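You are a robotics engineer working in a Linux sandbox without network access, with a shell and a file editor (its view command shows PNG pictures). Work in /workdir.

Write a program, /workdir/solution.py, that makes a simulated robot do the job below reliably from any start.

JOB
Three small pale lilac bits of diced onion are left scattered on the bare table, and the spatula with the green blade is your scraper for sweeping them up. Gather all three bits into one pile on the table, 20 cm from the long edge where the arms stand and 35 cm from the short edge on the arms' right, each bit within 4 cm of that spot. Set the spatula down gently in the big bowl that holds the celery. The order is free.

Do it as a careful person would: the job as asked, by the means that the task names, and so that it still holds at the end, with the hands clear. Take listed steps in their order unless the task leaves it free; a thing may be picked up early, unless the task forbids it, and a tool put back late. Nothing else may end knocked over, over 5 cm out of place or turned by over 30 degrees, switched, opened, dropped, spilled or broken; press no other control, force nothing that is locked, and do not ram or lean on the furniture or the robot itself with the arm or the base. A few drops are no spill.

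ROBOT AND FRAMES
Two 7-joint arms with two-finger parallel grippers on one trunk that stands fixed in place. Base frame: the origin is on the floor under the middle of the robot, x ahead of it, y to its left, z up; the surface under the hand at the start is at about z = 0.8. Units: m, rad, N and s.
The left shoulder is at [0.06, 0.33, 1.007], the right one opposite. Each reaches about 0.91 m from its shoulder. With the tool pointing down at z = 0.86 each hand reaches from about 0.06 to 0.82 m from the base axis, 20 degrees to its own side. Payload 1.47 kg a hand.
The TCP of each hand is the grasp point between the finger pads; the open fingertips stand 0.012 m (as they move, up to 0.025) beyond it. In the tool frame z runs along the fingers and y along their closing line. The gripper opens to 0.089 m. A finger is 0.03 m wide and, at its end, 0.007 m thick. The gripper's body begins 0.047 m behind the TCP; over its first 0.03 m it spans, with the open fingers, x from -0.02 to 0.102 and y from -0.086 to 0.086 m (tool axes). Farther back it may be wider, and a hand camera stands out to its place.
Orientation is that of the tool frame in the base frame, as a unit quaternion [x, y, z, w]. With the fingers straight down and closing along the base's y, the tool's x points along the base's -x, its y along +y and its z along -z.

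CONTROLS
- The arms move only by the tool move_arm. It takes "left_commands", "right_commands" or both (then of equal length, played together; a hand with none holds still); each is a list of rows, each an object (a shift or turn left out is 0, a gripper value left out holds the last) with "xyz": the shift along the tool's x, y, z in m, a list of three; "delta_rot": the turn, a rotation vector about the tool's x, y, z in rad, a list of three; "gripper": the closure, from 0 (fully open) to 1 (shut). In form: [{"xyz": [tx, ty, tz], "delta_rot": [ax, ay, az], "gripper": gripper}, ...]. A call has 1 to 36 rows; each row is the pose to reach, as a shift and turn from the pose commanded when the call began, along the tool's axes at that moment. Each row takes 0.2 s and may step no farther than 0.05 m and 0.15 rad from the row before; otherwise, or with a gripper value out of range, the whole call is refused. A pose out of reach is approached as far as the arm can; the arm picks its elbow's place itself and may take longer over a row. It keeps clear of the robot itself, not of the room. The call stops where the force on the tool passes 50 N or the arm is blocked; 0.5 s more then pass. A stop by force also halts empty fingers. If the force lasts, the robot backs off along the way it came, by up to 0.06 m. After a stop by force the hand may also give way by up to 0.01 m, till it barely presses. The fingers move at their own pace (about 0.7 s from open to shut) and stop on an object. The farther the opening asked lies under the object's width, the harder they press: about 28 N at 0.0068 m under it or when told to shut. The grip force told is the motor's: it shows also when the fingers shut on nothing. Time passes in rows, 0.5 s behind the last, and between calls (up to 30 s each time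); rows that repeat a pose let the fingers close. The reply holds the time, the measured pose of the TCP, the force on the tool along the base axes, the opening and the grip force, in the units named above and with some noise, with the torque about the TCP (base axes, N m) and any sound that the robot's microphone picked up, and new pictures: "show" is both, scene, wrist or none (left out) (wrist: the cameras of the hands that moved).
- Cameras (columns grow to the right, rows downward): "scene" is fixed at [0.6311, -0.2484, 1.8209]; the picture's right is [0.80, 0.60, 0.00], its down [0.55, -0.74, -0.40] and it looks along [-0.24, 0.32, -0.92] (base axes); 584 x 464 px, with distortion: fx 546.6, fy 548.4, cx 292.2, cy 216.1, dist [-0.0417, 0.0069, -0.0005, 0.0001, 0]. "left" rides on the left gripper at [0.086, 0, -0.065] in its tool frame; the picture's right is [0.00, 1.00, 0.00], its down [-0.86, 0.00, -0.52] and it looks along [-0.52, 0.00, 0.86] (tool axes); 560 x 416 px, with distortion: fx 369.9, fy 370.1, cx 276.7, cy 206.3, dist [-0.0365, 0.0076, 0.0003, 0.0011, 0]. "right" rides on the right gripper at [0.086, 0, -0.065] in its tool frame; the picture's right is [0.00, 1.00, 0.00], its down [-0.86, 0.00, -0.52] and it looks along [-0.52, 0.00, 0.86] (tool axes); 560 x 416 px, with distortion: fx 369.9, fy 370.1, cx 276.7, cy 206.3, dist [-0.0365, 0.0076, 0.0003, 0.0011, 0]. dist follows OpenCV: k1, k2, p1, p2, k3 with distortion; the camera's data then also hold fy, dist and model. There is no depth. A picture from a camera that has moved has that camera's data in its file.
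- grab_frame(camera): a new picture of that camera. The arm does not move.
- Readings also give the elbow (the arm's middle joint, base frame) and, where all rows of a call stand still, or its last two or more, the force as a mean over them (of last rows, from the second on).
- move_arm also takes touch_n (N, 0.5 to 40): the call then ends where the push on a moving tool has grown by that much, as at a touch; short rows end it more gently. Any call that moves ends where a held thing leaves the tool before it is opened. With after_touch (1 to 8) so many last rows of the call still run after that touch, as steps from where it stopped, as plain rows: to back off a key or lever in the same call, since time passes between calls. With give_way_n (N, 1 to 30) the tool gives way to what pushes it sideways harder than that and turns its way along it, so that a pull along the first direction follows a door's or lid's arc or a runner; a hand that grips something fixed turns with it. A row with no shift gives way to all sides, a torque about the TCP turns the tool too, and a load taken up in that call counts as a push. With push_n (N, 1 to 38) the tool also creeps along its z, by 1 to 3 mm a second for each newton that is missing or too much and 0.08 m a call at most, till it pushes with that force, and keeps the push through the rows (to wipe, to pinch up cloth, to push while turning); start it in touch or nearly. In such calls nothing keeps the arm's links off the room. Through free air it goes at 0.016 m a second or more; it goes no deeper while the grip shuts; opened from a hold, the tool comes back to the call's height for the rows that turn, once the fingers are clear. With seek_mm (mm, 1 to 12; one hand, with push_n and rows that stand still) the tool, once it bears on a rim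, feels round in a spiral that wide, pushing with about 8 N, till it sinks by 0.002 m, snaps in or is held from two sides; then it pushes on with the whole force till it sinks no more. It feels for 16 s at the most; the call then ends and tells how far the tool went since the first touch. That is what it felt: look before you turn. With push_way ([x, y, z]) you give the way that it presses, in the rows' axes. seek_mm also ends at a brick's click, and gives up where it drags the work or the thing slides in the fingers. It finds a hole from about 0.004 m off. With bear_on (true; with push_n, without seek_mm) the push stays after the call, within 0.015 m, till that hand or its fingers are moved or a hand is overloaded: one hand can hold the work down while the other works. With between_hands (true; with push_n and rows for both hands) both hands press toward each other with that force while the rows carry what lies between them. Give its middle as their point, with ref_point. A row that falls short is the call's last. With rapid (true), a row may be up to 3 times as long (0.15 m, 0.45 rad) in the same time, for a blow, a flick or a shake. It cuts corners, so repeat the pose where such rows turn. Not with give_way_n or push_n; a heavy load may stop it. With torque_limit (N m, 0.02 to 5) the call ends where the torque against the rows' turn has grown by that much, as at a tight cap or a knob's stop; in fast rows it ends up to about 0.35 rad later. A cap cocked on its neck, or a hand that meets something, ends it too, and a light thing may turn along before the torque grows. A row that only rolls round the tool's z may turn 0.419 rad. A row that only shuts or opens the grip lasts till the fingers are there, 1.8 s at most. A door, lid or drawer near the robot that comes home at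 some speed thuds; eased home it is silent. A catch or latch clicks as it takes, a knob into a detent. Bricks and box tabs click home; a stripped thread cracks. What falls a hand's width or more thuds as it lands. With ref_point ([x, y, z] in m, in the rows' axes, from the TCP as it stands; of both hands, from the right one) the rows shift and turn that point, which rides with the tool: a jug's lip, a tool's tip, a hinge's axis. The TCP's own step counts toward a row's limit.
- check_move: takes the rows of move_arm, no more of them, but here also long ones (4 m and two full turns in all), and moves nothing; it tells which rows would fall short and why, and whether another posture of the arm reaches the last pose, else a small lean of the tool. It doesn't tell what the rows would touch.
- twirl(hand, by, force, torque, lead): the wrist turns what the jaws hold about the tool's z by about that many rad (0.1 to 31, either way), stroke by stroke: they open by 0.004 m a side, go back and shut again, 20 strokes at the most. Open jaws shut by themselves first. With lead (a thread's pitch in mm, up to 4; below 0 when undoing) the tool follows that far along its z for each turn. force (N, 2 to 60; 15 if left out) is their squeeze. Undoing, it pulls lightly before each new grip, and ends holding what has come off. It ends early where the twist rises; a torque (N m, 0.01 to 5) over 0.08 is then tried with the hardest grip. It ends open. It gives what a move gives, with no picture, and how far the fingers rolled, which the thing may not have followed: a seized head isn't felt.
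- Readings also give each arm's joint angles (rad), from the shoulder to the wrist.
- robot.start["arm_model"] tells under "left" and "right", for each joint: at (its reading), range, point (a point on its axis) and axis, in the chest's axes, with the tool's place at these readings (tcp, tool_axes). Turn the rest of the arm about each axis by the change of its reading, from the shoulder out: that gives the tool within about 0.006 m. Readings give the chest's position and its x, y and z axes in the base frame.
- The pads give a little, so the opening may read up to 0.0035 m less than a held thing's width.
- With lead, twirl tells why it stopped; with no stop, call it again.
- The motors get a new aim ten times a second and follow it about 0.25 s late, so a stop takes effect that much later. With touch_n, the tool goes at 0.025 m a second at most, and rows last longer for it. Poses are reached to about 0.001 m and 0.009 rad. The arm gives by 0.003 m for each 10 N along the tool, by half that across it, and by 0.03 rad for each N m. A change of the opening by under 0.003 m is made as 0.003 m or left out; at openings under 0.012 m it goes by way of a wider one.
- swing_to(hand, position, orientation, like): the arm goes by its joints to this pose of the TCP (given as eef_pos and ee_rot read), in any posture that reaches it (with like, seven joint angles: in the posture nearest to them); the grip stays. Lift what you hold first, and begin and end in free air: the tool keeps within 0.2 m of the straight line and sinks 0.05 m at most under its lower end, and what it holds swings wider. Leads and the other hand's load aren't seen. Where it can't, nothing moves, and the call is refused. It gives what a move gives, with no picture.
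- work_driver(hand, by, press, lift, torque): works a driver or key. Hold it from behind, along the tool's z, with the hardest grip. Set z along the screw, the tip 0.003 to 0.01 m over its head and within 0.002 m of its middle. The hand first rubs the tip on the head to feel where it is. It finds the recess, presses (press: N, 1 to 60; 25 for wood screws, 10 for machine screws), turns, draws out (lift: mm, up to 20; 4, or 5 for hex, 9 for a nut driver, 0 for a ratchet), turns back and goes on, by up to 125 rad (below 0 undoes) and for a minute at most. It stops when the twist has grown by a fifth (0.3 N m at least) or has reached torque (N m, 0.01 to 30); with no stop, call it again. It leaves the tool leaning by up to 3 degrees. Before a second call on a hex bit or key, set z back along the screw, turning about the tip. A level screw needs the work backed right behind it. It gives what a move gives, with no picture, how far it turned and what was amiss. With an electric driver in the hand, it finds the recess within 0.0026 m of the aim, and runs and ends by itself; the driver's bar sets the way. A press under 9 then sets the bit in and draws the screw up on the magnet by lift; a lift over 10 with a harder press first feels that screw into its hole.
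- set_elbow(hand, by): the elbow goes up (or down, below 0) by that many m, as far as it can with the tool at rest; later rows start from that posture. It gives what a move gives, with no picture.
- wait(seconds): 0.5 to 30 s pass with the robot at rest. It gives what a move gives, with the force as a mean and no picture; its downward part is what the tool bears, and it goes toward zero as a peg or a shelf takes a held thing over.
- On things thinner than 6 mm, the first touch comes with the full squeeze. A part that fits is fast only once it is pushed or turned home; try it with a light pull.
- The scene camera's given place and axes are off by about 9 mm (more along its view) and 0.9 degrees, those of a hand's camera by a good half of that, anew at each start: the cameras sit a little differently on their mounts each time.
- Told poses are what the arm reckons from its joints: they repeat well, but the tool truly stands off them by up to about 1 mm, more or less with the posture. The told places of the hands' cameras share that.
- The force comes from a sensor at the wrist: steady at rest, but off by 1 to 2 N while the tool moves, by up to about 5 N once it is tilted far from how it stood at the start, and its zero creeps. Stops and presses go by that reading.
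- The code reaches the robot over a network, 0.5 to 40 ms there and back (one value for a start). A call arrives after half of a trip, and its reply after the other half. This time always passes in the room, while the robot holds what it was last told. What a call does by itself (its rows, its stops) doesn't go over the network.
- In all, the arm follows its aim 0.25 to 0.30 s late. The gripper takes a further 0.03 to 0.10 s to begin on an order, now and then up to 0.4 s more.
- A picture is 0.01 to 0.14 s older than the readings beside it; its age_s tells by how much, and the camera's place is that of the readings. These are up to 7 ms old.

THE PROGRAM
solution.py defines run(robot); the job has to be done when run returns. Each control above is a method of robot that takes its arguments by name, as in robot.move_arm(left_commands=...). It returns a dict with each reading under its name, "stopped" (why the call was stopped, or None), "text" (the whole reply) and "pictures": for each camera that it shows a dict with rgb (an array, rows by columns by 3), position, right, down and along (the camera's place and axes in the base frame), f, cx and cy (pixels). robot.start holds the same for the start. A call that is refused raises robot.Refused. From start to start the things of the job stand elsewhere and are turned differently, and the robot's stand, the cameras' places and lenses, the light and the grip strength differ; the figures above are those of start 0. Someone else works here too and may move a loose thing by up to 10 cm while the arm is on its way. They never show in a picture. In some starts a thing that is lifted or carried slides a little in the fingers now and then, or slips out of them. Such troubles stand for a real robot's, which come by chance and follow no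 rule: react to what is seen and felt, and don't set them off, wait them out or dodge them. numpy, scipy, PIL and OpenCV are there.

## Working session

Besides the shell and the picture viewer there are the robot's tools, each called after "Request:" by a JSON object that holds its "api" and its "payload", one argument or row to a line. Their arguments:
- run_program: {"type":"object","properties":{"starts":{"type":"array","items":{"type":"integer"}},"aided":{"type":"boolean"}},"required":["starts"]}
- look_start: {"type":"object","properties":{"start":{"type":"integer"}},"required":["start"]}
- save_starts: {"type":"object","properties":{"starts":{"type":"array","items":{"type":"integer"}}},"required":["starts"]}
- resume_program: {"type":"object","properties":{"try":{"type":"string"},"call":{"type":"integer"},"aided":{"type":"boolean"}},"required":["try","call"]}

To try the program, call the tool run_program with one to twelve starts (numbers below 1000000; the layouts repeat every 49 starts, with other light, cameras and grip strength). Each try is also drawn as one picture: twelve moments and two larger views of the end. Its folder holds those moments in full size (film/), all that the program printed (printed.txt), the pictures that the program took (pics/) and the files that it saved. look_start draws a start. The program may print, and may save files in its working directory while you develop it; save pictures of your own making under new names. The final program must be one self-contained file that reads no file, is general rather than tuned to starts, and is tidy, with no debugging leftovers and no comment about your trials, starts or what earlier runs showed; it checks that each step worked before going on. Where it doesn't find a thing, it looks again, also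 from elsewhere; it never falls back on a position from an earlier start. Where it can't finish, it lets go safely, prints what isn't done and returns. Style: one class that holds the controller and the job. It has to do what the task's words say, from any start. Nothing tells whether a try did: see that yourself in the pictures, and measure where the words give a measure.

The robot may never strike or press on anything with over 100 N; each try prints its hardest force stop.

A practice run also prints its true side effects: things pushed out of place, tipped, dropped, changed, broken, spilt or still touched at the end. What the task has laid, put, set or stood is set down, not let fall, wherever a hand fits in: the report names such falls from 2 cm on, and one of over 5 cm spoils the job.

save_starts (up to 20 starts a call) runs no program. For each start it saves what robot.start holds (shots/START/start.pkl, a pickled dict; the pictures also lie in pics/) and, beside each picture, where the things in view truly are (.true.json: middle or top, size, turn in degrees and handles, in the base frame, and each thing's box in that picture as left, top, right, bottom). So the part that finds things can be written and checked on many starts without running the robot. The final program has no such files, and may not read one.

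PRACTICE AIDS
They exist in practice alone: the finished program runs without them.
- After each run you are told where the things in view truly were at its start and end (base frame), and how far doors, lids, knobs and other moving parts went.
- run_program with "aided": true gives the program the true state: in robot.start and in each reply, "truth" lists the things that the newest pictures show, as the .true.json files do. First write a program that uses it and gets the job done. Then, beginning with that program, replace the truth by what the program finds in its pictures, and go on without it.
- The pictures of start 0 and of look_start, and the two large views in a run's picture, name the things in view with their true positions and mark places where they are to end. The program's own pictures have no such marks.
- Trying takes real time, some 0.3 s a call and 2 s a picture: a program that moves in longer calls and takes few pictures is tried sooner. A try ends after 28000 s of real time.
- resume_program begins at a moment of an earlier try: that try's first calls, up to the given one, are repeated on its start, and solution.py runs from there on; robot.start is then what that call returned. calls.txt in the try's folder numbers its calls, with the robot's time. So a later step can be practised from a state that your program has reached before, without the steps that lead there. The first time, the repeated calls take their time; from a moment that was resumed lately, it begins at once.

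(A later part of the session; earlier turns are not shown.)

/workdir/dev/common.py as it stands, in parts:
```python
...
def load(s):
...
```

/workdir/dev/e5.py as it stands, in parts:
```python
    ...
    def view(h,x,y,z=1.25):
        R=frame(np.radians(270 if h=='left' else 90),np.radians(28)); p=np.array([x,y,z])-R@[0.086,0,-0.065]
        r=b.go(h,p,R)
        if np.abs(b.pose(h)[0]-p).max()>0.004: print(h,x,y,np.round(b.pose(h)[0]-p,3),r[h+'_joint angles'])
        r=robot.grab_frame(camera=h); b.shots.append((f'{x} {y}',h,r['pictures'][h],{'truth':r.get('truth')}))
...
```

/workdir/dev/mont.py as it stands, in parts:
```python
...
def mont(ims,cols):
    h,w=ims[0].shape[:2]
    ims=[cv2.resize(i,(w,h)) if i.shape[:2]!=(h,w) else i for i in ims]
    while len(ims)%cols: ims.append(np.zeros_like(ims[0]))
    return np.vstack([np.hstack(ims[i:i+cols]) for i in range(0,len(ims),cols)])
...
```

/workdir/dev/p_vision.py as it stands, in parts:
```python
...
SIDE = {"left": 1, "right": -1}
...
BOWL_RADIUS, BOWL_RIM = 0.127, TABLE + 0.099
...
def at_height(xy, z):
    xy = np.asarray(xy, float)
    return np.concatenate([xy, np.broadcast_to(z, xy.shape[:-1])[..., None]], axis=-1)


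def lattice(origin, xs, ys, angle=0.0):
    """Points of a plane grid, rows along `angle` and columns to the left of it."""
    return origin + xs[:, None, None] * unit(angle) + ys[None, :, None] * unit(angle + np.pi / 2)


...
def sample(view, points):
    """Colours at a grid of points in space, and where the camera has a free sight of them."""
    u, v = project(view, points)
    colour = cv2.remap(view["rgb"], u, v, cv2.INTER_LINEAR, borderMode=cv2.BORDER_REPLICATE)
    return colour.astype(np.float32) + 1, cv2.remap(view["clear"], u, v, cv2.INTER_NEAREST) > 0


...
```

```bash
cd /workdir && cat dev/p_find.py && cat dev/base.py && ls dev runs | head -120
```

```text
# ---------------------------------------------------------------- finding things

def plank_angle(views, cell=0.002):
    """How the table's long side is turned, from the joints between its planks."""
    def sharpness(angle):
        total = 0.0
        for view in views:
            grid = lattice(view["position"][:2], np.arange(-0.2, 0.2, cell), np.arange(-0.1, 0.1, 2 * cell), angle)
            light = np.log(sample(view, at_height(grid, TABLE))[0].mean(axis=2))
            total += np.sum(np.median(np.diff(light, axis=0), axis=1) ** 2)
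        return total

    coarse = max(np.radians(np.arange(-15, 16)), key=sharpness)
    return max(coarse + np.radians(np.arange(-1, 1.1, 0.2)), key=sharpness)


def edge_offset(views, inward, across, along):
    """Where the table begins, measured from the base's origin in the direction `inward`.

    Top views from different places agree on the table and disagree on whatever lies below it.
    The edge is the sharpest shared line close to where they begin to agree.
    """
    cell = 0.0015
    offsets = np.arange(*across, cell)
    grid = at_height(lattice(np.zeros(2), offsets, np.arange(*along, cell), inward), TABLE)
    tops = []
    for view in views:
        colour, seen = sample(view, grid)
        step = np.gradient(cv2.GaussianBlur(np.log(colour + 8), (0, 0), 1.0), axis=0)
        tops.append((view["position"][0], np.tanh(grain(colour, 3) / 0.02), np.tanh(step / 0.05),
                     ndimage.minimum_filter(seen, 7)))
    shared, energy, line, cells = np.zeros((4, len(offsets)))
    for (x1, grain1, step1, seen1), (x2, grain2, step2, seen2) in itertools.combinations(tops, 2):
        if abs(x1 - x2) > 0.09:
            both = seen1 & seen2
            shared += (both * grain1 * grain2).sum(axis=1)
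            energy += (both * (grain1 ** 2 + grain2 ** 2) / 2).sum(axis=1)
            line += (both * (step1 * step2).sum(axis=2)).sum(axis=1)
            cells += both.sum(axis=1)
    known = cells > 60
    if known.sum() < 60:
        return None
    agreement = shared / (energy + 1e-6)
    level = np.percentile(agreement[known], 75)
    rough = offsets[np.cumsum(np.where(known, agreement - level / 2, 0)).argmin()]
    outside = known & (offsets < rough)
    if level < 0.25 or outside.sum() < 10:
        return None
    close = known & (offsets > rough - 0.008) & (offsets < rough + 0.02)
    return offsets[close][(line[close] / cells[close]).argmax()]


def find_table(views):
    """The table's near right corner and the turn of its edges, or None."""
    angle = plank_angle(views)
    near = edge_offset(views, angle, (0.06, 0.42), (-0.38, 0.4))
    if near is None:
        return None
    right = edge_offset(views, angle + np.pi / 2, (-0.75, -0.25), (-near - 0.45, -near - 0.03))
    if right is None:
        return None
    return near * unit(angle) + right * unit(angle + np.pi / 2), angle


def find_bits(view, cell=0.001):
    """Small pale bluish patches on plain table, each as its middle, area and points."""
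    reach = 1.1 * (view["position"][2] - TABLE)
    middle = view["position"] + view["along"] * (TABLE - view["position"][2]) / view["along"][2]
    grid = lattice(middle[:2], np.arange(-reach, reach, cell), np.arange(-reach, reach, cell))
    colour, seen = sample(view, at_height(grid, TABLE + 0.0025))
    blue = cv2.GaussianBlur(colour[..., 2], (0, 0), 0.8)
    ground = cv2.medianBlur(np.clip(blue, 1, 255).astype(np.uint8), 55).astype(np.float32)
    pale = (colour[..., 2] > 0.9 * colour[..., :2].max(axis=2)) & (colour.min(axis=2) > 0.6 * colour[..., 2])
    labels, _ = ndimage.label(seen & pale & (blue > np.minimum(1.4 * ground + 10, ground + 55)))
    bits = []
    for index, box in enumerate(ndimage.find_objects(labels), 1):
        box = tuple(slice(max(part.start - 10, 0), part.stop + 10) for part in box)
        patch = labels[box] == index
        if not BIT_AREA[0] < patch.sum() * cell ** 2 < 2 * BIT_AREA[1]:
            continue
        gap = ndimage.distance_transform_edt(~patch)
        if not seen[box][gap < 4].all():
            continue
        around = np.median(blue[box][(gap > 3) & (gap < 9)])
        top = np.percentile(blue[box][patch], 60)
        patch &= ndimage.binary_opening(blue[box] > (top + around) / 2, iterations=1)
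        area, points = patch.sum() * cell ** 2, grid[box][patch]
        if top < min(1.6 * around, around + 70) or not BIT_AREA[0] < area < BIT_AREA[1]:
            continue
        narrow, long = np.sqrt(12 * np.linalg.eigvalsh(np.cov(points.T)))
        if narrow > 0.0045 and long < 0.013 + 0.002 * np.sqrt(area / 1e-6) * 1.5:
            bits.append({"xy": points.mean(axis=0), "area": area, "points": points})
    return bits


def greenness(colour):
    return np.log((colour[..., 1] + 5) / (np.maximum(colour[..., 0], colour[..., 2]) + 5))


def green_patches(view, z, cell=0.002):
    """The points of each green patch, taken to lie at height z."""
    grid = lattice(view["position"][:2], np.arange(-0.5, 0.5, cell), np.arange(-0.5, 0.5, cell))
    colour, seen = sample(view, at_height(grid, z))
    green = seen & (cv2.GaussianBlur(greenness(colour), (0, 0), 1) > 0.09) & (colour[..., 1] > 55)
    labels, count = ndimage.label(ndimage.binary_opening(green, iterations=2))
    patches = [grid[labels == index] for index in range(1, count + 1)]
    return [patch for patch in patches if len(patch) * cell ** 2 > 7e-4]


def spatula_fit(view, neck, angle, slope=0.0):
    """How well a green blade and a pale handle show for a spatula whose neck is at `neck`."""
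    forward = np.append(unit(angle) * np.cos(slope), -np.sin(slope))
    aside = np.append(unit(angle + np.pi / 2), 0)

    def look(xs, ys):
        points = neck + np.reshape(xs, (-1, 1, 1)) * forward + np.reshape(ys, (1, -1, 1)) * aside
        return sample(view, points)

    def green(xs, ys):
        colour, seen = look(xs, ys)
        return np.mean(np.where(seen, np.clip(greenness(colour) / 0.12, 0, 1), 0.5))

    steps = np.array([0.0008, 0.002, 0.004])
    sides, middle = np.linspace(0.035, 0.095, 7), np.linspace(-0.008, 0.008, 3)
    inside, outside = BLADE_HALF - steps, BLADE_HALF + steps
    blade = (2 * green(sides, np.r_[-inside, middle, inside]) - 2 * green(sides, np.r_[-outside, outside])
             + green(np.r_[steps, BLADE - steps], middle) - green(np.r_[-steps, BLADE + steps], middle)) / 3
    inside, outside = HANDLE_HALF - steps, HANDLE_HALF + steps
    colour, seen = look(np.linspace(-0.008, BLADE - LENGTH + 0.022, 16), np.r_[-inside, inside, -outside, outside])
    red = np.log(colour[..., 0])
    contrast = np.clip((red[:, :6].mean(axis=1) - red[:, 6:].mean(axis=1)) / 0.8, -0.3, 1)
    handle = np.mean(np.where(seen.all(axis=1), contrast, 0))
    return blade, handle


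def find_spatula(view):
    """The spatula lying flat: its neck, the bearing of its blade and a score; or None."""
    height = TABLE + THICK * 0.6
    best = None
    for patch in green_patches(view, height):
        def score(guess):
            return -sum(spatula_fit(view, at_height(guess[:2], height), guess[2]))

        starts = [np.append(patch.mean(axis=0) - 0.058 * unit(angle), angle)
                  for angle in np.radians(np.arange(0, 360, 3))]
        start = min(starts, key=score)
        simplex = start + np.vstack([np.zeros(3), np.diag([0.004, 0.004, 0.03])])
        guess = minimize(score, start, method="Nelder-Mead",
                         options={"initial_simplex": simplex, "xatol": 2e-4, "fatol": 1e-3}).x
        blade, handle = spatula_fit(view, at_height(guess[:2], height), guess[2])
        if blade > 0.45 and handle > 0.12 and (best is None or blade + handle > best["score"]):
            best = {"neck": guess[:2], "angle": guess[2], "score": blade + handle}
    return best


def find_bowl(view, cell=0.002):
    """The bowl with the celery: its middle, the bearing of the longest stalk and a score; or None."""
    patches = green_patches(view, CELERY_TOP - 0.01)
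    if not patches:
        return None
    stalk = max(patches, key=lambda patch: np.linalg.eigvalsh(np.cov(patch.T))[1])
    spread, axes = np.linalg.eigh(np.cov(stalk.T))
    if np.sqrt(12 * spread[1]) < 0.125:
        return None
    size, slack = round(BOWL_RADIUS / cell), 30
    steps = cell * np.arange(-size - slack, size + slack + 1)
    grid = lattice(stalk.mean(axis=0), steps, steps)
    colour, seen = sample(view, at_height(grid, BOWL_RIM))
    gx, gy = np.gradient(cv2.GaussianBlur(np.log(colour + 8), (0, 0), 0.7), axis=(0, 1))
    seen = ndimage.minimum_filter(seen, 5)
    votes, span = 0.0, 2 * slack + 1
    bearings = np.radians(np.arange(0, 360, 4))
    for angle in bearings:
        i, j = np.round(size + BOWL_RADIUS / cell * unit(angle)).astype(int)
        window = np.s_[i:i + span, j:j + span]
        radial = np.linalg.norm(gx[window] * np.cos(angle) + gy[window] * np.sin(angle), axis=2)
        round_about = np.linalg.norm(gy[window] * np.cos(angle) - gx[window] * np.sin(angle), axis=2)
        votes = votes + seen[window] * np.clip((radial - round_about) / 0.1, 0, 1) / len(bearings)
    votes = ndimage.gaussian_filter(votes, 0.8)
    i, j = np.unravel_index(votes.argmax(), votes.shape)
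    if votes[i, j] < 0.25:
        return None
    return {"xy": grid[size + i, size + j], "stalk": bearing(axes[:, 1]), "score": votes[i, j]}


def bare_wood(view, points):
    """Which sight lines through a grid of points end on wood, and where they reach the table."""
    colour, seen = sample(view, points)
    colour = cv2.GaussianBlur(colour, (0, 0), 0.8)
    warmth = np.log((colour[..., 0] + 5) / (colour[..., 2] + 5))
    rays = points - view["position"]
    ends = view["position"][:2] + rays[..., :2] * (TABLE - view["position"][2]) / rays[..., 2:]
    return warmth, colour.mean(axis=2), seen, ends
import numpy as np, cv2, pickle
from scipy.spatial.transform import Rotation as Rot

def frame(yaw, pitch=0.0):
    """tool x toward heading yaw; pitch>0 tilts tool z toward that heading"""
    h=np.array([np.cos(yaw),np.sin(yaw),0.]); up=np.array([0,0,1.])
    x=h*np.cos(pitch)+up*np.sin(pitch); z=h*np.sin(pitch)-up*np.cos(pitch)
    return np.column_stack([x,np.cross(z,x),z])

class Base:
    def __init__(s,robot):
        s.r=robot; s.last=robot.start; s.shots=[]
    def pose(s,h):
        return np.array(s.last[h+'_eef_pos']),Rot.from_quat(s.last[h+'_ee_rot']).as_matrix()
    def rows(s,h,p,R,step=0.04,turn=0.12,grip=None):
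        p0,R0=s.pose(h)
        d=R0.T@(np.array(p)-p0); w=Rot.from_matrix(R0.T@R).as_rotvec()
        n=max(1,int(np.ceil(max(np.linalg.norm(d)/step,np.linalg.norm(w)/turn))))
        out=[{'xyz':(d*k/n).tolist(),'delta_rot':(w*k/n).tolist()} for k in range(1,n+1)]
        if grip is not None:
            for o in out:o['gripper']=grip
        return out
    def go(s,h,p,R,step=0.04,turn=0.12,grip=None,**kw):
        while True:
            rows=s.rows(h,p,R,step,turn,grip)
            s.last=s.r.move_arm(**{h+'_commands':rows[:36]},**kw)
            if s.last['stopped']: print('STOP',s.last['stopped'])
            if len(rows)<=36 or s.last['stopped']: return s.last
    def swing(s,h,p,R,like=None):
        kw={} if like is None else {'like':list(map(float,like))}
        s.last=s.r.swing_to(hand=h,position=list(map(float,p)),orientation=Rot.from_matrix(R).as_quat().tolist(),**kw)
        return s.last
    def grip(s,h,g):
        s.last=s.r.move_arm(**{h+'_commands':[{'gripper':g}]}); return s.last
    def snap(s,c,tag=''):
        r=s.r.grab_frame(camera=c); p=r['pictures'][c]; s.shots.append((tag,c,p,{k:v for k,v in s.last.items() if k!='pictures'})); return p
    def save(s):
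        pickle.dump(s.shots,open('shots.pkl','wb'))
    def st(s,h,tag=''):
        l=s.last; print(tag,'t',l['clock'],'p',l[h+'_eef_pos'],'F',l[h+'_contact_force'],'T',l[h+'_wrist_torque'],'open',l[h+'_opening'],l[h+'_grasp_force'],'q',l[h+'_joint angles'])
    def truth(s,name):
        return [t for t in s.last.get('truth',[]) if name in t['name']]
dev:
base.py
cal.pkl
cam.py
common.py
data.py
e1.py
e2.py
e3.py
e4.py
e5.py
k1.py
kin.py
m0.png
m12.png
m24.png
m36.png
mont.py
p_find.py
p_vision.py
showshots.py
t1.py
t2.py
t3.py
v.png

runs:
002_start1
005_start0
006_start4
007_start4
008_start4
009_start4
010_start35
011_start20
011_start26
011_start35
011_start46
011_start5
011_start7
012_start1
012_start13
012_start16
012_start17
012_start19
012_start24
012_start29
012_start33
012_start36
012_start39
012_start44
012_start8
```

```bash
cd /workdir && cat dev/e5.py dev/data.py dev/common.py dev/showshots.py dev/kin.py dev/t3.py; cat dev/e4.py | head -80
```

```text
def run(robot):
    b=Base(robot)
    for c in ('left','right','scene'): b.shots.append(('start',c,robot.start['pictures'][c],{'truth':robot.start.get('truth')}))
    def view(h,x,y,z=1.25):
        R=frame(np.radians(270 if h=='left' else 90),np.radians(28)); p=np.array([x,y,z])-R@[0.086,0,-0.065]
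        r=b.go(h,p,R)
        if np.abs(b.pose(h)[0]-p).max()>0.004: print(h,x,y,np.round(b.pose(h)[0]-p,3),r[h+'_joint angles'])
        r=robot.grab_frame(camera=h); b.shots.append((f'{x} {y}',h,r['pictures'][h],{'truth':r.get('truth')}))
    for x,y in ((0.34,0.18),(0.66,0.16),(0.56,0.42),(0.33,0.44)): view('left',x,y)
    r=b.go('left',[0.2,0.65,1.15],frame(np.radians(330),0.3))
    for x,y in ((0.34,-0.10),(0.64,-0.08),(0.62,-0.28),(0.50,-0.44),(0.31,-0.40)): view('right',x,y)
    b.save()
import glob,pickle,numpy as np
def sets():
    for f in sorted(glob.glob('/workdir/runs/01[12]_*/shots.pkl')):
        sh=pickle.load(open(f,'rb')); th={}
        for tag,c,p,l in sh:
            for t in l['truth']: th[(t['name'],tuple(t.get('centre',t.get('top'))))]=t
        yield int(f.split('start')[1].split('/')[0]),sh,list(th.values())
import json,pickle,glob,numpy as np
def load(s):
    d=pickle.load(open(f'/workdir/shots/{s}/start.pkl','rb'))
    th={}
    for c in ('scene','left','right'):
        for t in json.load(open(f'/workdir/shots/{s}/pics/000_{c}.true.json'))['things']:
            key=(t['name'],tuple(t.get('centre',t.get('top'))))
            th[key]=t
    return d,list(th.values())
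import sys,pickle,cv2,glob
from mont import mont
f=glob.glob(f'/workdir/runs/{sys.argv[1]}*/**/shots.pkl',recursive=True)[0]
sh=pickle.load(open(f,'rb'))
idx=eval(sys.argv[2]) if len(sys.argv)>2 else range(len(sh))
cols=int(sys.argv[3]) if len(sys.argv)>3 else 3
ims=[]
for i in idx:
    tag,c,p,l=sh[i][:4]
    im=p['rgb'][:,:,::-1].copy(); cv2.putText(im,f'{i} {c} {tag}',(5,20),0,0.6,(0,255,255),1); ims.append(im)
cv2.imwrite('v.png',mont(ims,cols))
class Arm:
    def __init__(s,m,chest,axes):
        A=np.array(axes,float).T; c=np.array(chest,float)
        s.at=np.array(m['at']); s.lim=np.array(m['range'])
        s.pt=np.array(m['point'])@A.T+c; s.ax=np.array(m['axis'])@A.T
        s.ax/=np.linalg.norm(s.ax,axis=1)[:,None]
        s.tcp=A@m['tcp']+c; s.R=Rot.from_matrix(A@np.array(m['tool_axes']).T).as_matrix()
        s.K=np.array([[[0,-a[2],a[1]],[a[2],0,-a[0]],[-a[1],a[0],0]] for a in s.ax]); s.KK=s.K@s.K
    def fk(s,q):
        q=np.atleast_2d(q); n=len(q); R=np.broadcast_to(np.eye(3),(n,3,3)); t=np.zeros((n,3))
        P=np.empty((n,7,3)); A=np.empty((n,7,3)); d=q-s.at
        for i in range(7):
            P[:,i]=R@s.pt[i]+t; A[:,i]=R@s.ax[i]
            R=R@(np.eye(3)+np.sin(d[:,i,None,None])*s.K[i]+(1-np.cos(d[:,i,None,None]))*s.KK[i])
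            t=P[:,i]-R@s.pt[i]
        return R@s.tcp+t,R@s.R,P,A
    def ik(s,p,R,q,iters=40,margin=0.12):
        q=np.array(np.atleast_2d(q),float); lo=s.lim[:,0]+margin; hi=s.lim[:,1]-margin
        for k in range(iters+1):
            t,Q,P,A=s.fk(q)
            e=np.hstack([p-t,0.3*Rot.from_matrix(R@Q.transpose(0,2,1)).as_rotvec()])
            if k==iters: break
            J=np.concatenate([np.cross(A,t[:,None]-P),0.3*A],2).transpose(0,2,1)
            def solve(J): return (J.transpose(0,2,1)@np.linalg.solve(J@J.transpose(0,2,1)+3e-4*np.eye(6),e[...,None]))[...,0]
            dq=solve(J); stuck=((q<=lo)&(dq<0))|((q>=hi)&(dq>0))
            if stuck.any(): dq=solve(J*~stuck[:,None,:])
            dq*=np.minimum(1,0.5/np.maximum(np.abs(dq).max(1),1e-9))[:,None]
            q=np.clip(q+dq,lo,hi)
        return q,np.linalg.norm(e,axis=1)
import pickle,time
exec(open('p_vision.py').read()); exec(open('p_find.py').read())
D=pickle.load(open('cal.pkl','rb'))
for s,(V,th) in D.items():
    T=np.array([t for t in th if 'table' in t['name']][0]['top'][:2])-[0.56,0.92]
    t0=time.time(); a=plank_angle(V[2:]); n=edge_offset(V[2:],a,(0.06,0.42),(-0.38,0.4)); r=edge_offset(V[2:],a+np.pi/2,(-0.75,-0.25),(-T[0]-0.45,-T[0]-0.03))
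    o=f'{s} ang {np.degrees(a):.1f} near {n and round(n-T[0],3)} right {r and round(r-T[1],3)} '
    S=[t for t in th if 'spat' in t['name']][0]; y=np.radians(S['yaw']); nk=np.array(S['centre'][:2])+0.027*unit(y)
    B=[t for t in th if 'enamel' in t['name']][0]
    bits=np.array([t['centre'][:2] for t in th if 'onion p' in t['name'] and t['size'][0]>0.015])
    sp=[];bw=[];fp=[];miss=[]
    for k,v in enumerate(V):
        f=find_spatula(v)
        if f: d=f['neck']-nk; sp.append((k,round(f['score'],2),round(d@unit(y)*1e3),round(d@unit(y+np.pi/2)*1e3),round(np.degrees(wrap(f['angle']-y)))))
        f=find_bowl(v)
        if f: bw.append((k,round(f['score'],2),((f['xy']-B['centre'][:2])*1e3).round().astype(int).tolist()))
        F=find_bits(v)
        for f in F:
            if np.linalg.norm(bits-f['xy'],axis=1).min()>0.006: fp.append((k,f['xy'].round(2).tolist(),round(f['area']*1e6)))
        for b in bits:
            if sees(v,b)[0] and not any(np.linalg.norm(f['xy']-b)<0.006 for f in F): miss.append((k,b.tolist()))
    print((o+f'S{sp} B{bw} FP{fp} miss{miss}').replace('np.float64','').replace('np.float32','').replace(', ',','),'%.0fs'%(time.time()-t0))
def run(robot):
    b=Base(robot); h='left'
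    def tr():
        r=robot.grab_frame(camera='scene')
        o=sorted([t for t in r['truth'] if 'onion' in t['name']],key=lambda t:t['size'][0])
        return o,[t for t in r['truth'] if 'spat' in t['name']]
    sp=b.truth('spatula')[0]; yaw=np.radians(sp['yaw']); c=np.array(sp['centre']); d=np.array([np.cos(yaw),np.sin(yaw),0])
    b.go('right',[0.2,-0.45,1.15],frame(np.radians(180)))
    L=0.155
    g=c+d*(0.133-L); g[2]=0.8
    R=frame(yaw+np.pi)
    b.go(h,g+[0,0,0.12],R,grip=0.5)
    for k in range(2):
        sp=[t for t in robot.grab_frame(camera='left')['truth'] if 'spat' in t['name']][0]; print(sp['centre'],sp['yaw'])
        yaw=np.radians(sp['yaw']); c=np.array(sp['centre']); d=np.array([np.cos(yaw),np.sin(yaw),0])
        g=c+d*(0.133-L); g[2]=0.8; R=frame(yaw+np.pi)
        b.go(h,g+[0,0,0.06 if k==0 else 0.0274],R,grip=0.5)
    r=b.grip(h,1.0); print(r['left_opening'],r['left_eef_pos'])
    if not 0.012<r['left_opening']<0.021: return
    p,_=b.pose(h); b.go(h,p+[0,0,0.1],R)
    t0=c+d*0.133; tip=R.T@(t0-p)
    for pitch in (50,35,20):
      R2=frame(np.radians(270),np.radians(pitch))
      for k in (0,2):
        for mode,sg in (('push',1),('pull',-1)):
            o,s=tr()
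            if len(o)<3: print('lost',o); return
            bit=np.array(o[k]['centre']); bit[2]=0.8; u=np.array([0,sg,0.])
            w=bit-u*0.025
            b.go(h,w-R2@tip+[0,0,0.04],R2)
            b.go(h,w-R2@tip+[0,0,0.007],R2)
            p,_=b.pose(h)
            b.last=robot.move_arm(left_commands=b.rows(h,p+[0,0,-0.015],R2,step=0.001),touch_n=1.5)
            p,_=b.pose(h); F0=b.last['left_contact_force']; dz=(p+R2@tip)[2]-0.8
            Fs=[]
            for j in range(2):
                b.last=robot.move_arm(left_commands=[{'xyz':list(R2.T@u*0.01*i)} for i in range(1,5)]); Fs.append(b.last['left_contact_force'])
            p,Rm=b.pose(h); dz2=(p+Rm@tip)[2]-0.8
            b.go(h,p-u*0.015+[0,0,0.003],R2); p,_=b.pose(h); b.go(h,p+[0,0,0.04],R2)
            b.go(h,np.array([0.45,0.15,0.84])-R2@tip,R2)
            o,s=tr()
            print(pitch,k,mode,'dz %.4f %.4f'%(dz,dz2),F0,Fs,'moved',[(np.array(o[k]['centre'])-bit).round(3).tolist(),o[k]['tilt']] if len(o)==3 else o,s and s[0]['tilt'])
```

View /workdir/start0/pics/000_scene.png

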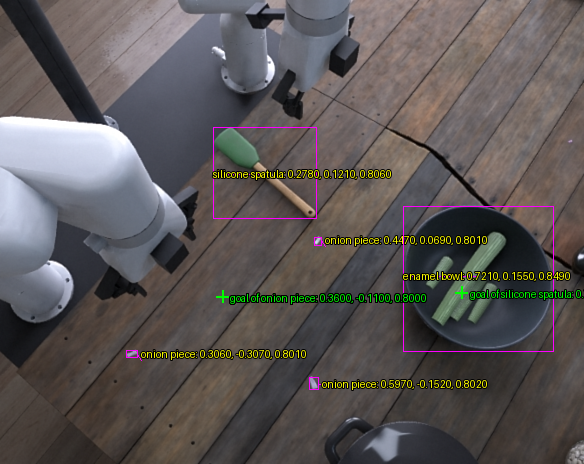

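```bash
cd /workdir/dev && for r in 005 006 007 008 009 010; do python3 - <<EOF
import glob,pickle
for f in glob.glob('/workdir/runs/$r*/shots.pkl'):
    print(f,[(i,s[0],s[1]) for i,s in enumerate(pickle.load(open(f,'rb')))])
EOF
done; cat mont.py
cat > t4.py <<'EOF'
import pickle
from mont import mont
exec(open('p_vision.py').read()); exec(open('p_find.py').read())
D=pickle.load(open('cal.pkl','rb'))
ims=[]
for s,(V,th) in list(D.items())[:12]:
    ims.append(V[8]['rgb'][:,:,::-1].copy())
cv2.imwrite('v.png',cv2.resize(mont(ims,4),None,fx=0.6,fy=0.6,interpolation=cv2.INTER_AREA))
EOF
python3 t4.py
```

```text
/workdir/runs/005_start0/shots.pkl [(0, 'edge', 'right'), (1, 'edge', 'right'), (2, 'edge', 'right'), (3, 'edge', 'right'), (4, 'top', 'left'), (5, 'top', 'left'), (6, 'side', 'left'), (7, 'side', 'left'), (8, 'bowl', 'left')]
/workdir/runs/006_start4/shots.pkl [(0, 'pre', 'left'), (1, 'closed', 'scene'), (2, 'closed', 'left'), (3, 'lifted', 'scene'), (4, 'lifted', 'left'), (5, 'over', 'scene'), (6, 'over', 'left'), (7, 'pressed', 'scene'), (8, 'pressed', 'left'), (9, 'released', 'scene'), (10, 'released', 'left'), (11, 'over', 'scene'), (12, 'over', 'left'), (13, 'pressed', 'scene'), (14, 'pressed', 'left'), (15, 'released', 'scene'), (16, 'released', 'left')]
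/workdir/runs/007_start4/shots.pkl [(0, 'closed', 'right'), (1, 'closed', 'left'), (2, 'lifted', 'right'), (3, 'over', 'right'), (4, 'pressed', 'right'), (5, 'released', 'right')]
/workdir/runs/010_start35/shots.pkl [(0, 'start', 'left'), (1, 'start', 'right'), (2, 'start', 'scene'), (3, '0.58 0.17', 'left'), (4, '0.36 0.25', 'left'), (5, '0.5 0.45', 'left'), (6, '0.36 -0.02', 'right'), (7, '0.6 -0.1', 'right'), (8, '0.56 -0.36', 'right'), (9, '0.36 -0.42', 'right'), (10, '0.34 -0.24', 'right'), (11, 'parked', 'scene')]
from common import *
import cv2,sys
def mont(ims,cols):
    h,w=ims[0].shape[:2]
    ims=[cv2.resize(i,(w,h)) if i.shape[:2]!=(h,w) else i for i in ims]
    while len(ims)%cols: ims.append(np.zeros_like(ims[0]))
    return np.vstack([np.hstack(ims[i:i+cols]) for i in range(0,len(ims),cols)])
if __name__=='__main__':
    for k in range(0,48,12):
        ims=[]
        for s in range(k,k+12):
            d,th=load(s); im=d['pictures']['scene']['rgb'][:,:,::-1].copy()
            cv2.putText(im,str(s),(5,25),0,0.9,(0,255,255),2); ims.append(im)
        cv2.imwrite(f'm{k}.png',mont(ims,3))
```

View /workdir/dev/v.png

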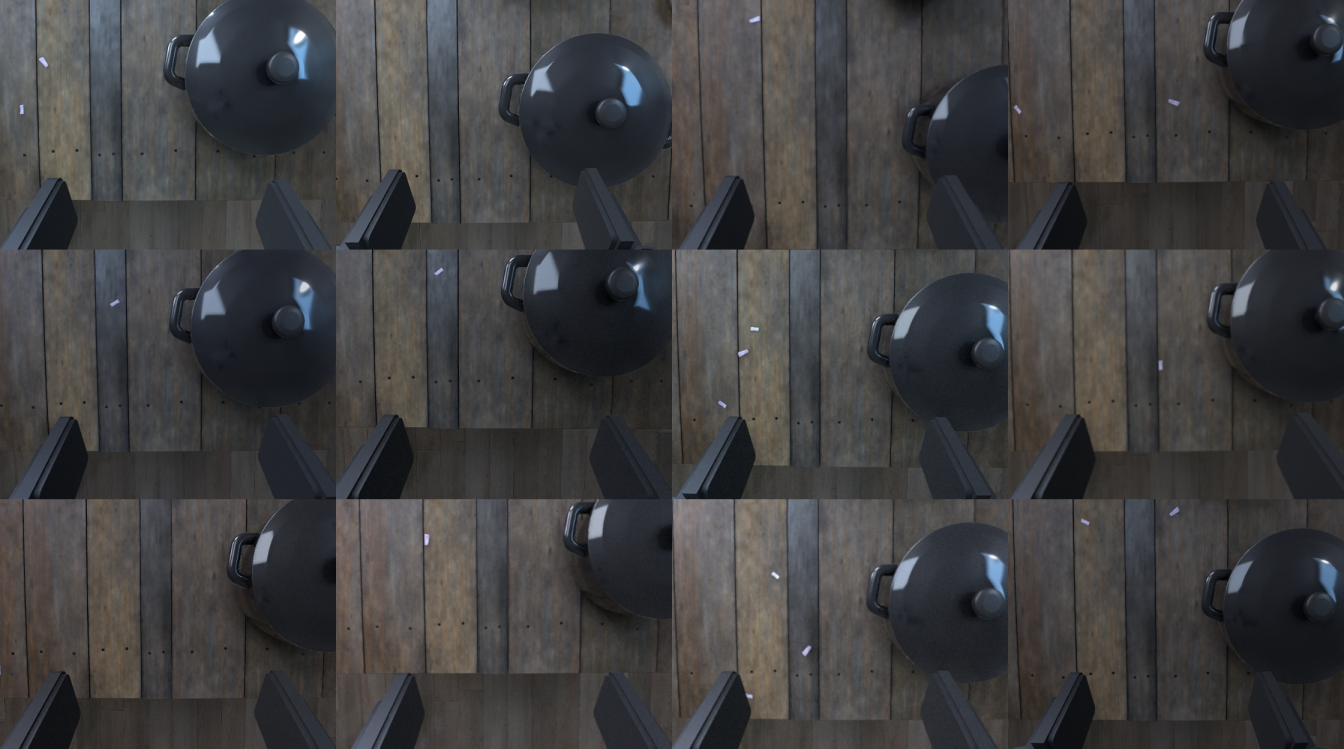

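```bash
cd /workdir/dev && python3 - <<'EOF'
s=open('p_find.py').read()
s=s[:s.index('def bare_wood')]
s+='''def standing_things(views, grid, cell):
    """The cells of a grid, a bowl's height over the table, through which no view sees warm wood."""
    looks = np.zeros(grid.shape[:2])
    wood = np.zeros(grid.shape[:2], bool)
    for hand in SIDE:
        tops = [sample(view, at_height(grid, BOWL_RIM)) for view in views if view["hand"] == hand]
        warmth = [cv2.GaussianBlur(np.log((colour[..., 0] + 5) / (colour[..., 2] + 5)), (0, 0), 1)
                  for colour, _ in tops]
        usual = np.median(np.concatenate([warm[seen] for warm, (_, seen) in zip(warmth, tops)]))
        for warm, (_, seen) in zip(warmth, tops):
            looks += seen
            wood |= seen & (warm > usual - 0.13)
    solid = ndimage.binary_fill_holes(ndimage.binary_closing((looks > 0) & ~wood, iterations=2))
    core = cell * ndimage.distance_transform_edt(solid | (looks == 0)) > 0.04
    return solid & (cell * ndimage.distance_transform_edt(~core) < 0.04)
'''
open('p_find.py','w').write(s)
EOF
cat > t4.py <<'EOF'
import pickle
from mont import mont
exec(open('p_vision.py').read()); exec(open('p_find.py').read())
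D=pickle.load(open('cal.pkl','rb'))
ims=[]
for s,(V,th) in list(D.items()):
    T=np.array([t for t in th if 'table' in t['name']][0]['top'][:2])-[0.56,0.92]
    cell=0.004
    g=lattice(T,np.arange(0,0.9,cell),np.arange(0,1.2,cell))
    m=standing_things(V[2:],g,cell)
    im=np.dstack([m*200]*3).astype(np.uint8)
    for c,r in (((0.66,0.24),0.122),((0.561,0.615),0.127)):
        cv2.circle(im,(int(c[1]/cell),int(c[0]/cell)),int(r/cell),(0,0,255),1)
    for t in th:
        if 'onion' in t['name'] or 'spat' in t['name']:
            c=(np.array(t['centre'][:2])-T)/cell; cv2.circle(im,(int(c[1]),int(c[0])),2,(0,255,0),-1)
    cv2.putText(im,str(s),(5,20),0,0.6,(0,255,255),1); im[-1]=255; im[:,-1]=255
    ims.append(im)
cv2.imwrite('v.png',mont(ims,5))
EOF
python3 t4.py
```

```text
(no output)
```

View /workdir/dev/v.png

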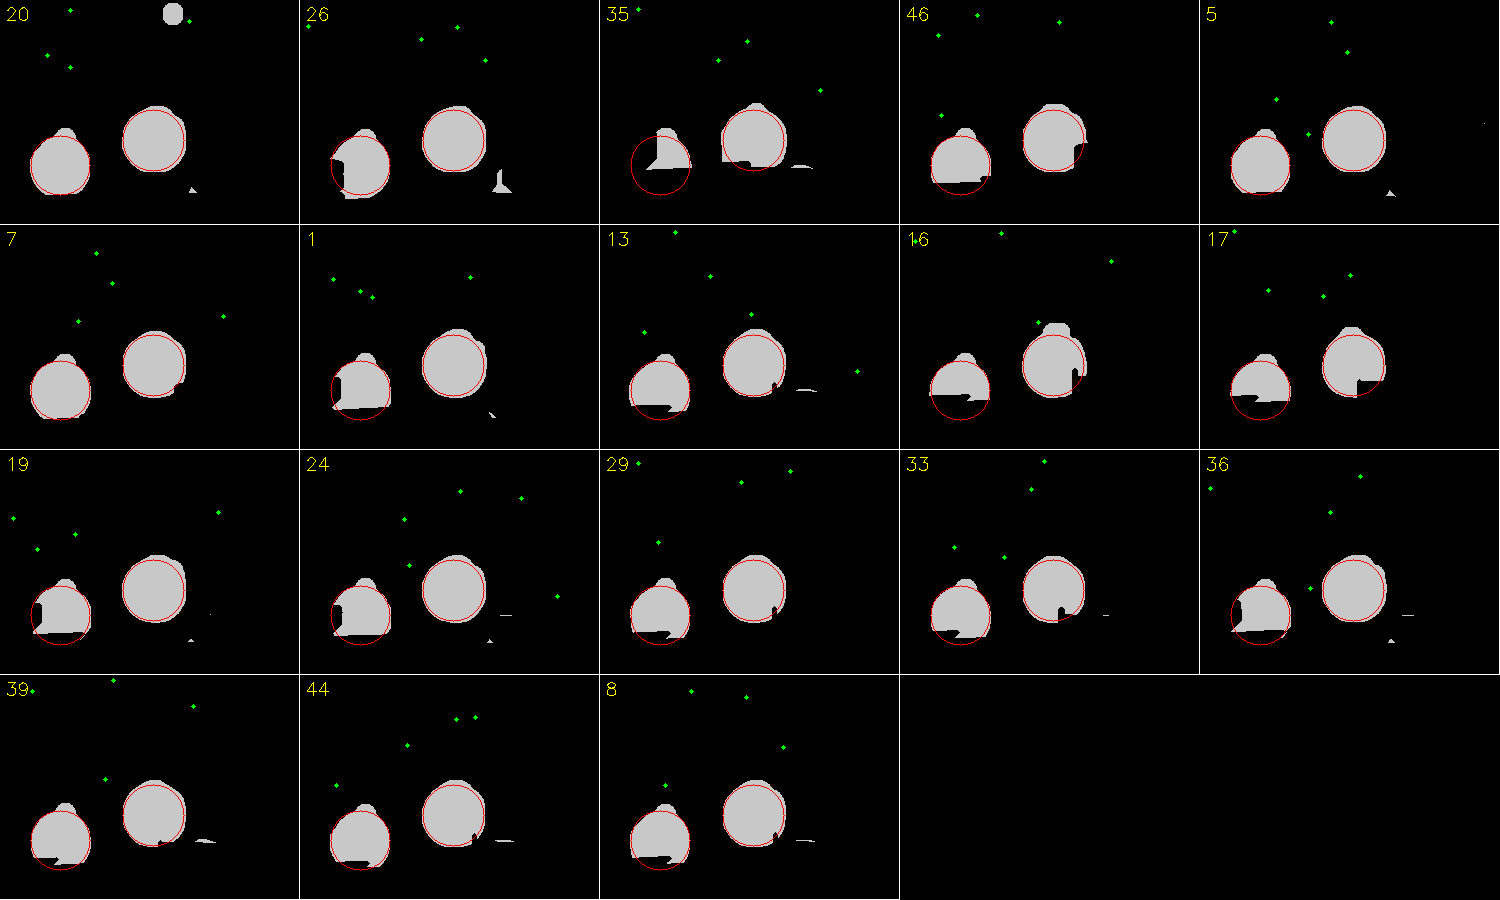

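```bash
cd /workdir/dev && python3 showshots.py 006 "[0,4,6,8,10,16]" 3
```

```text
(no output)
```

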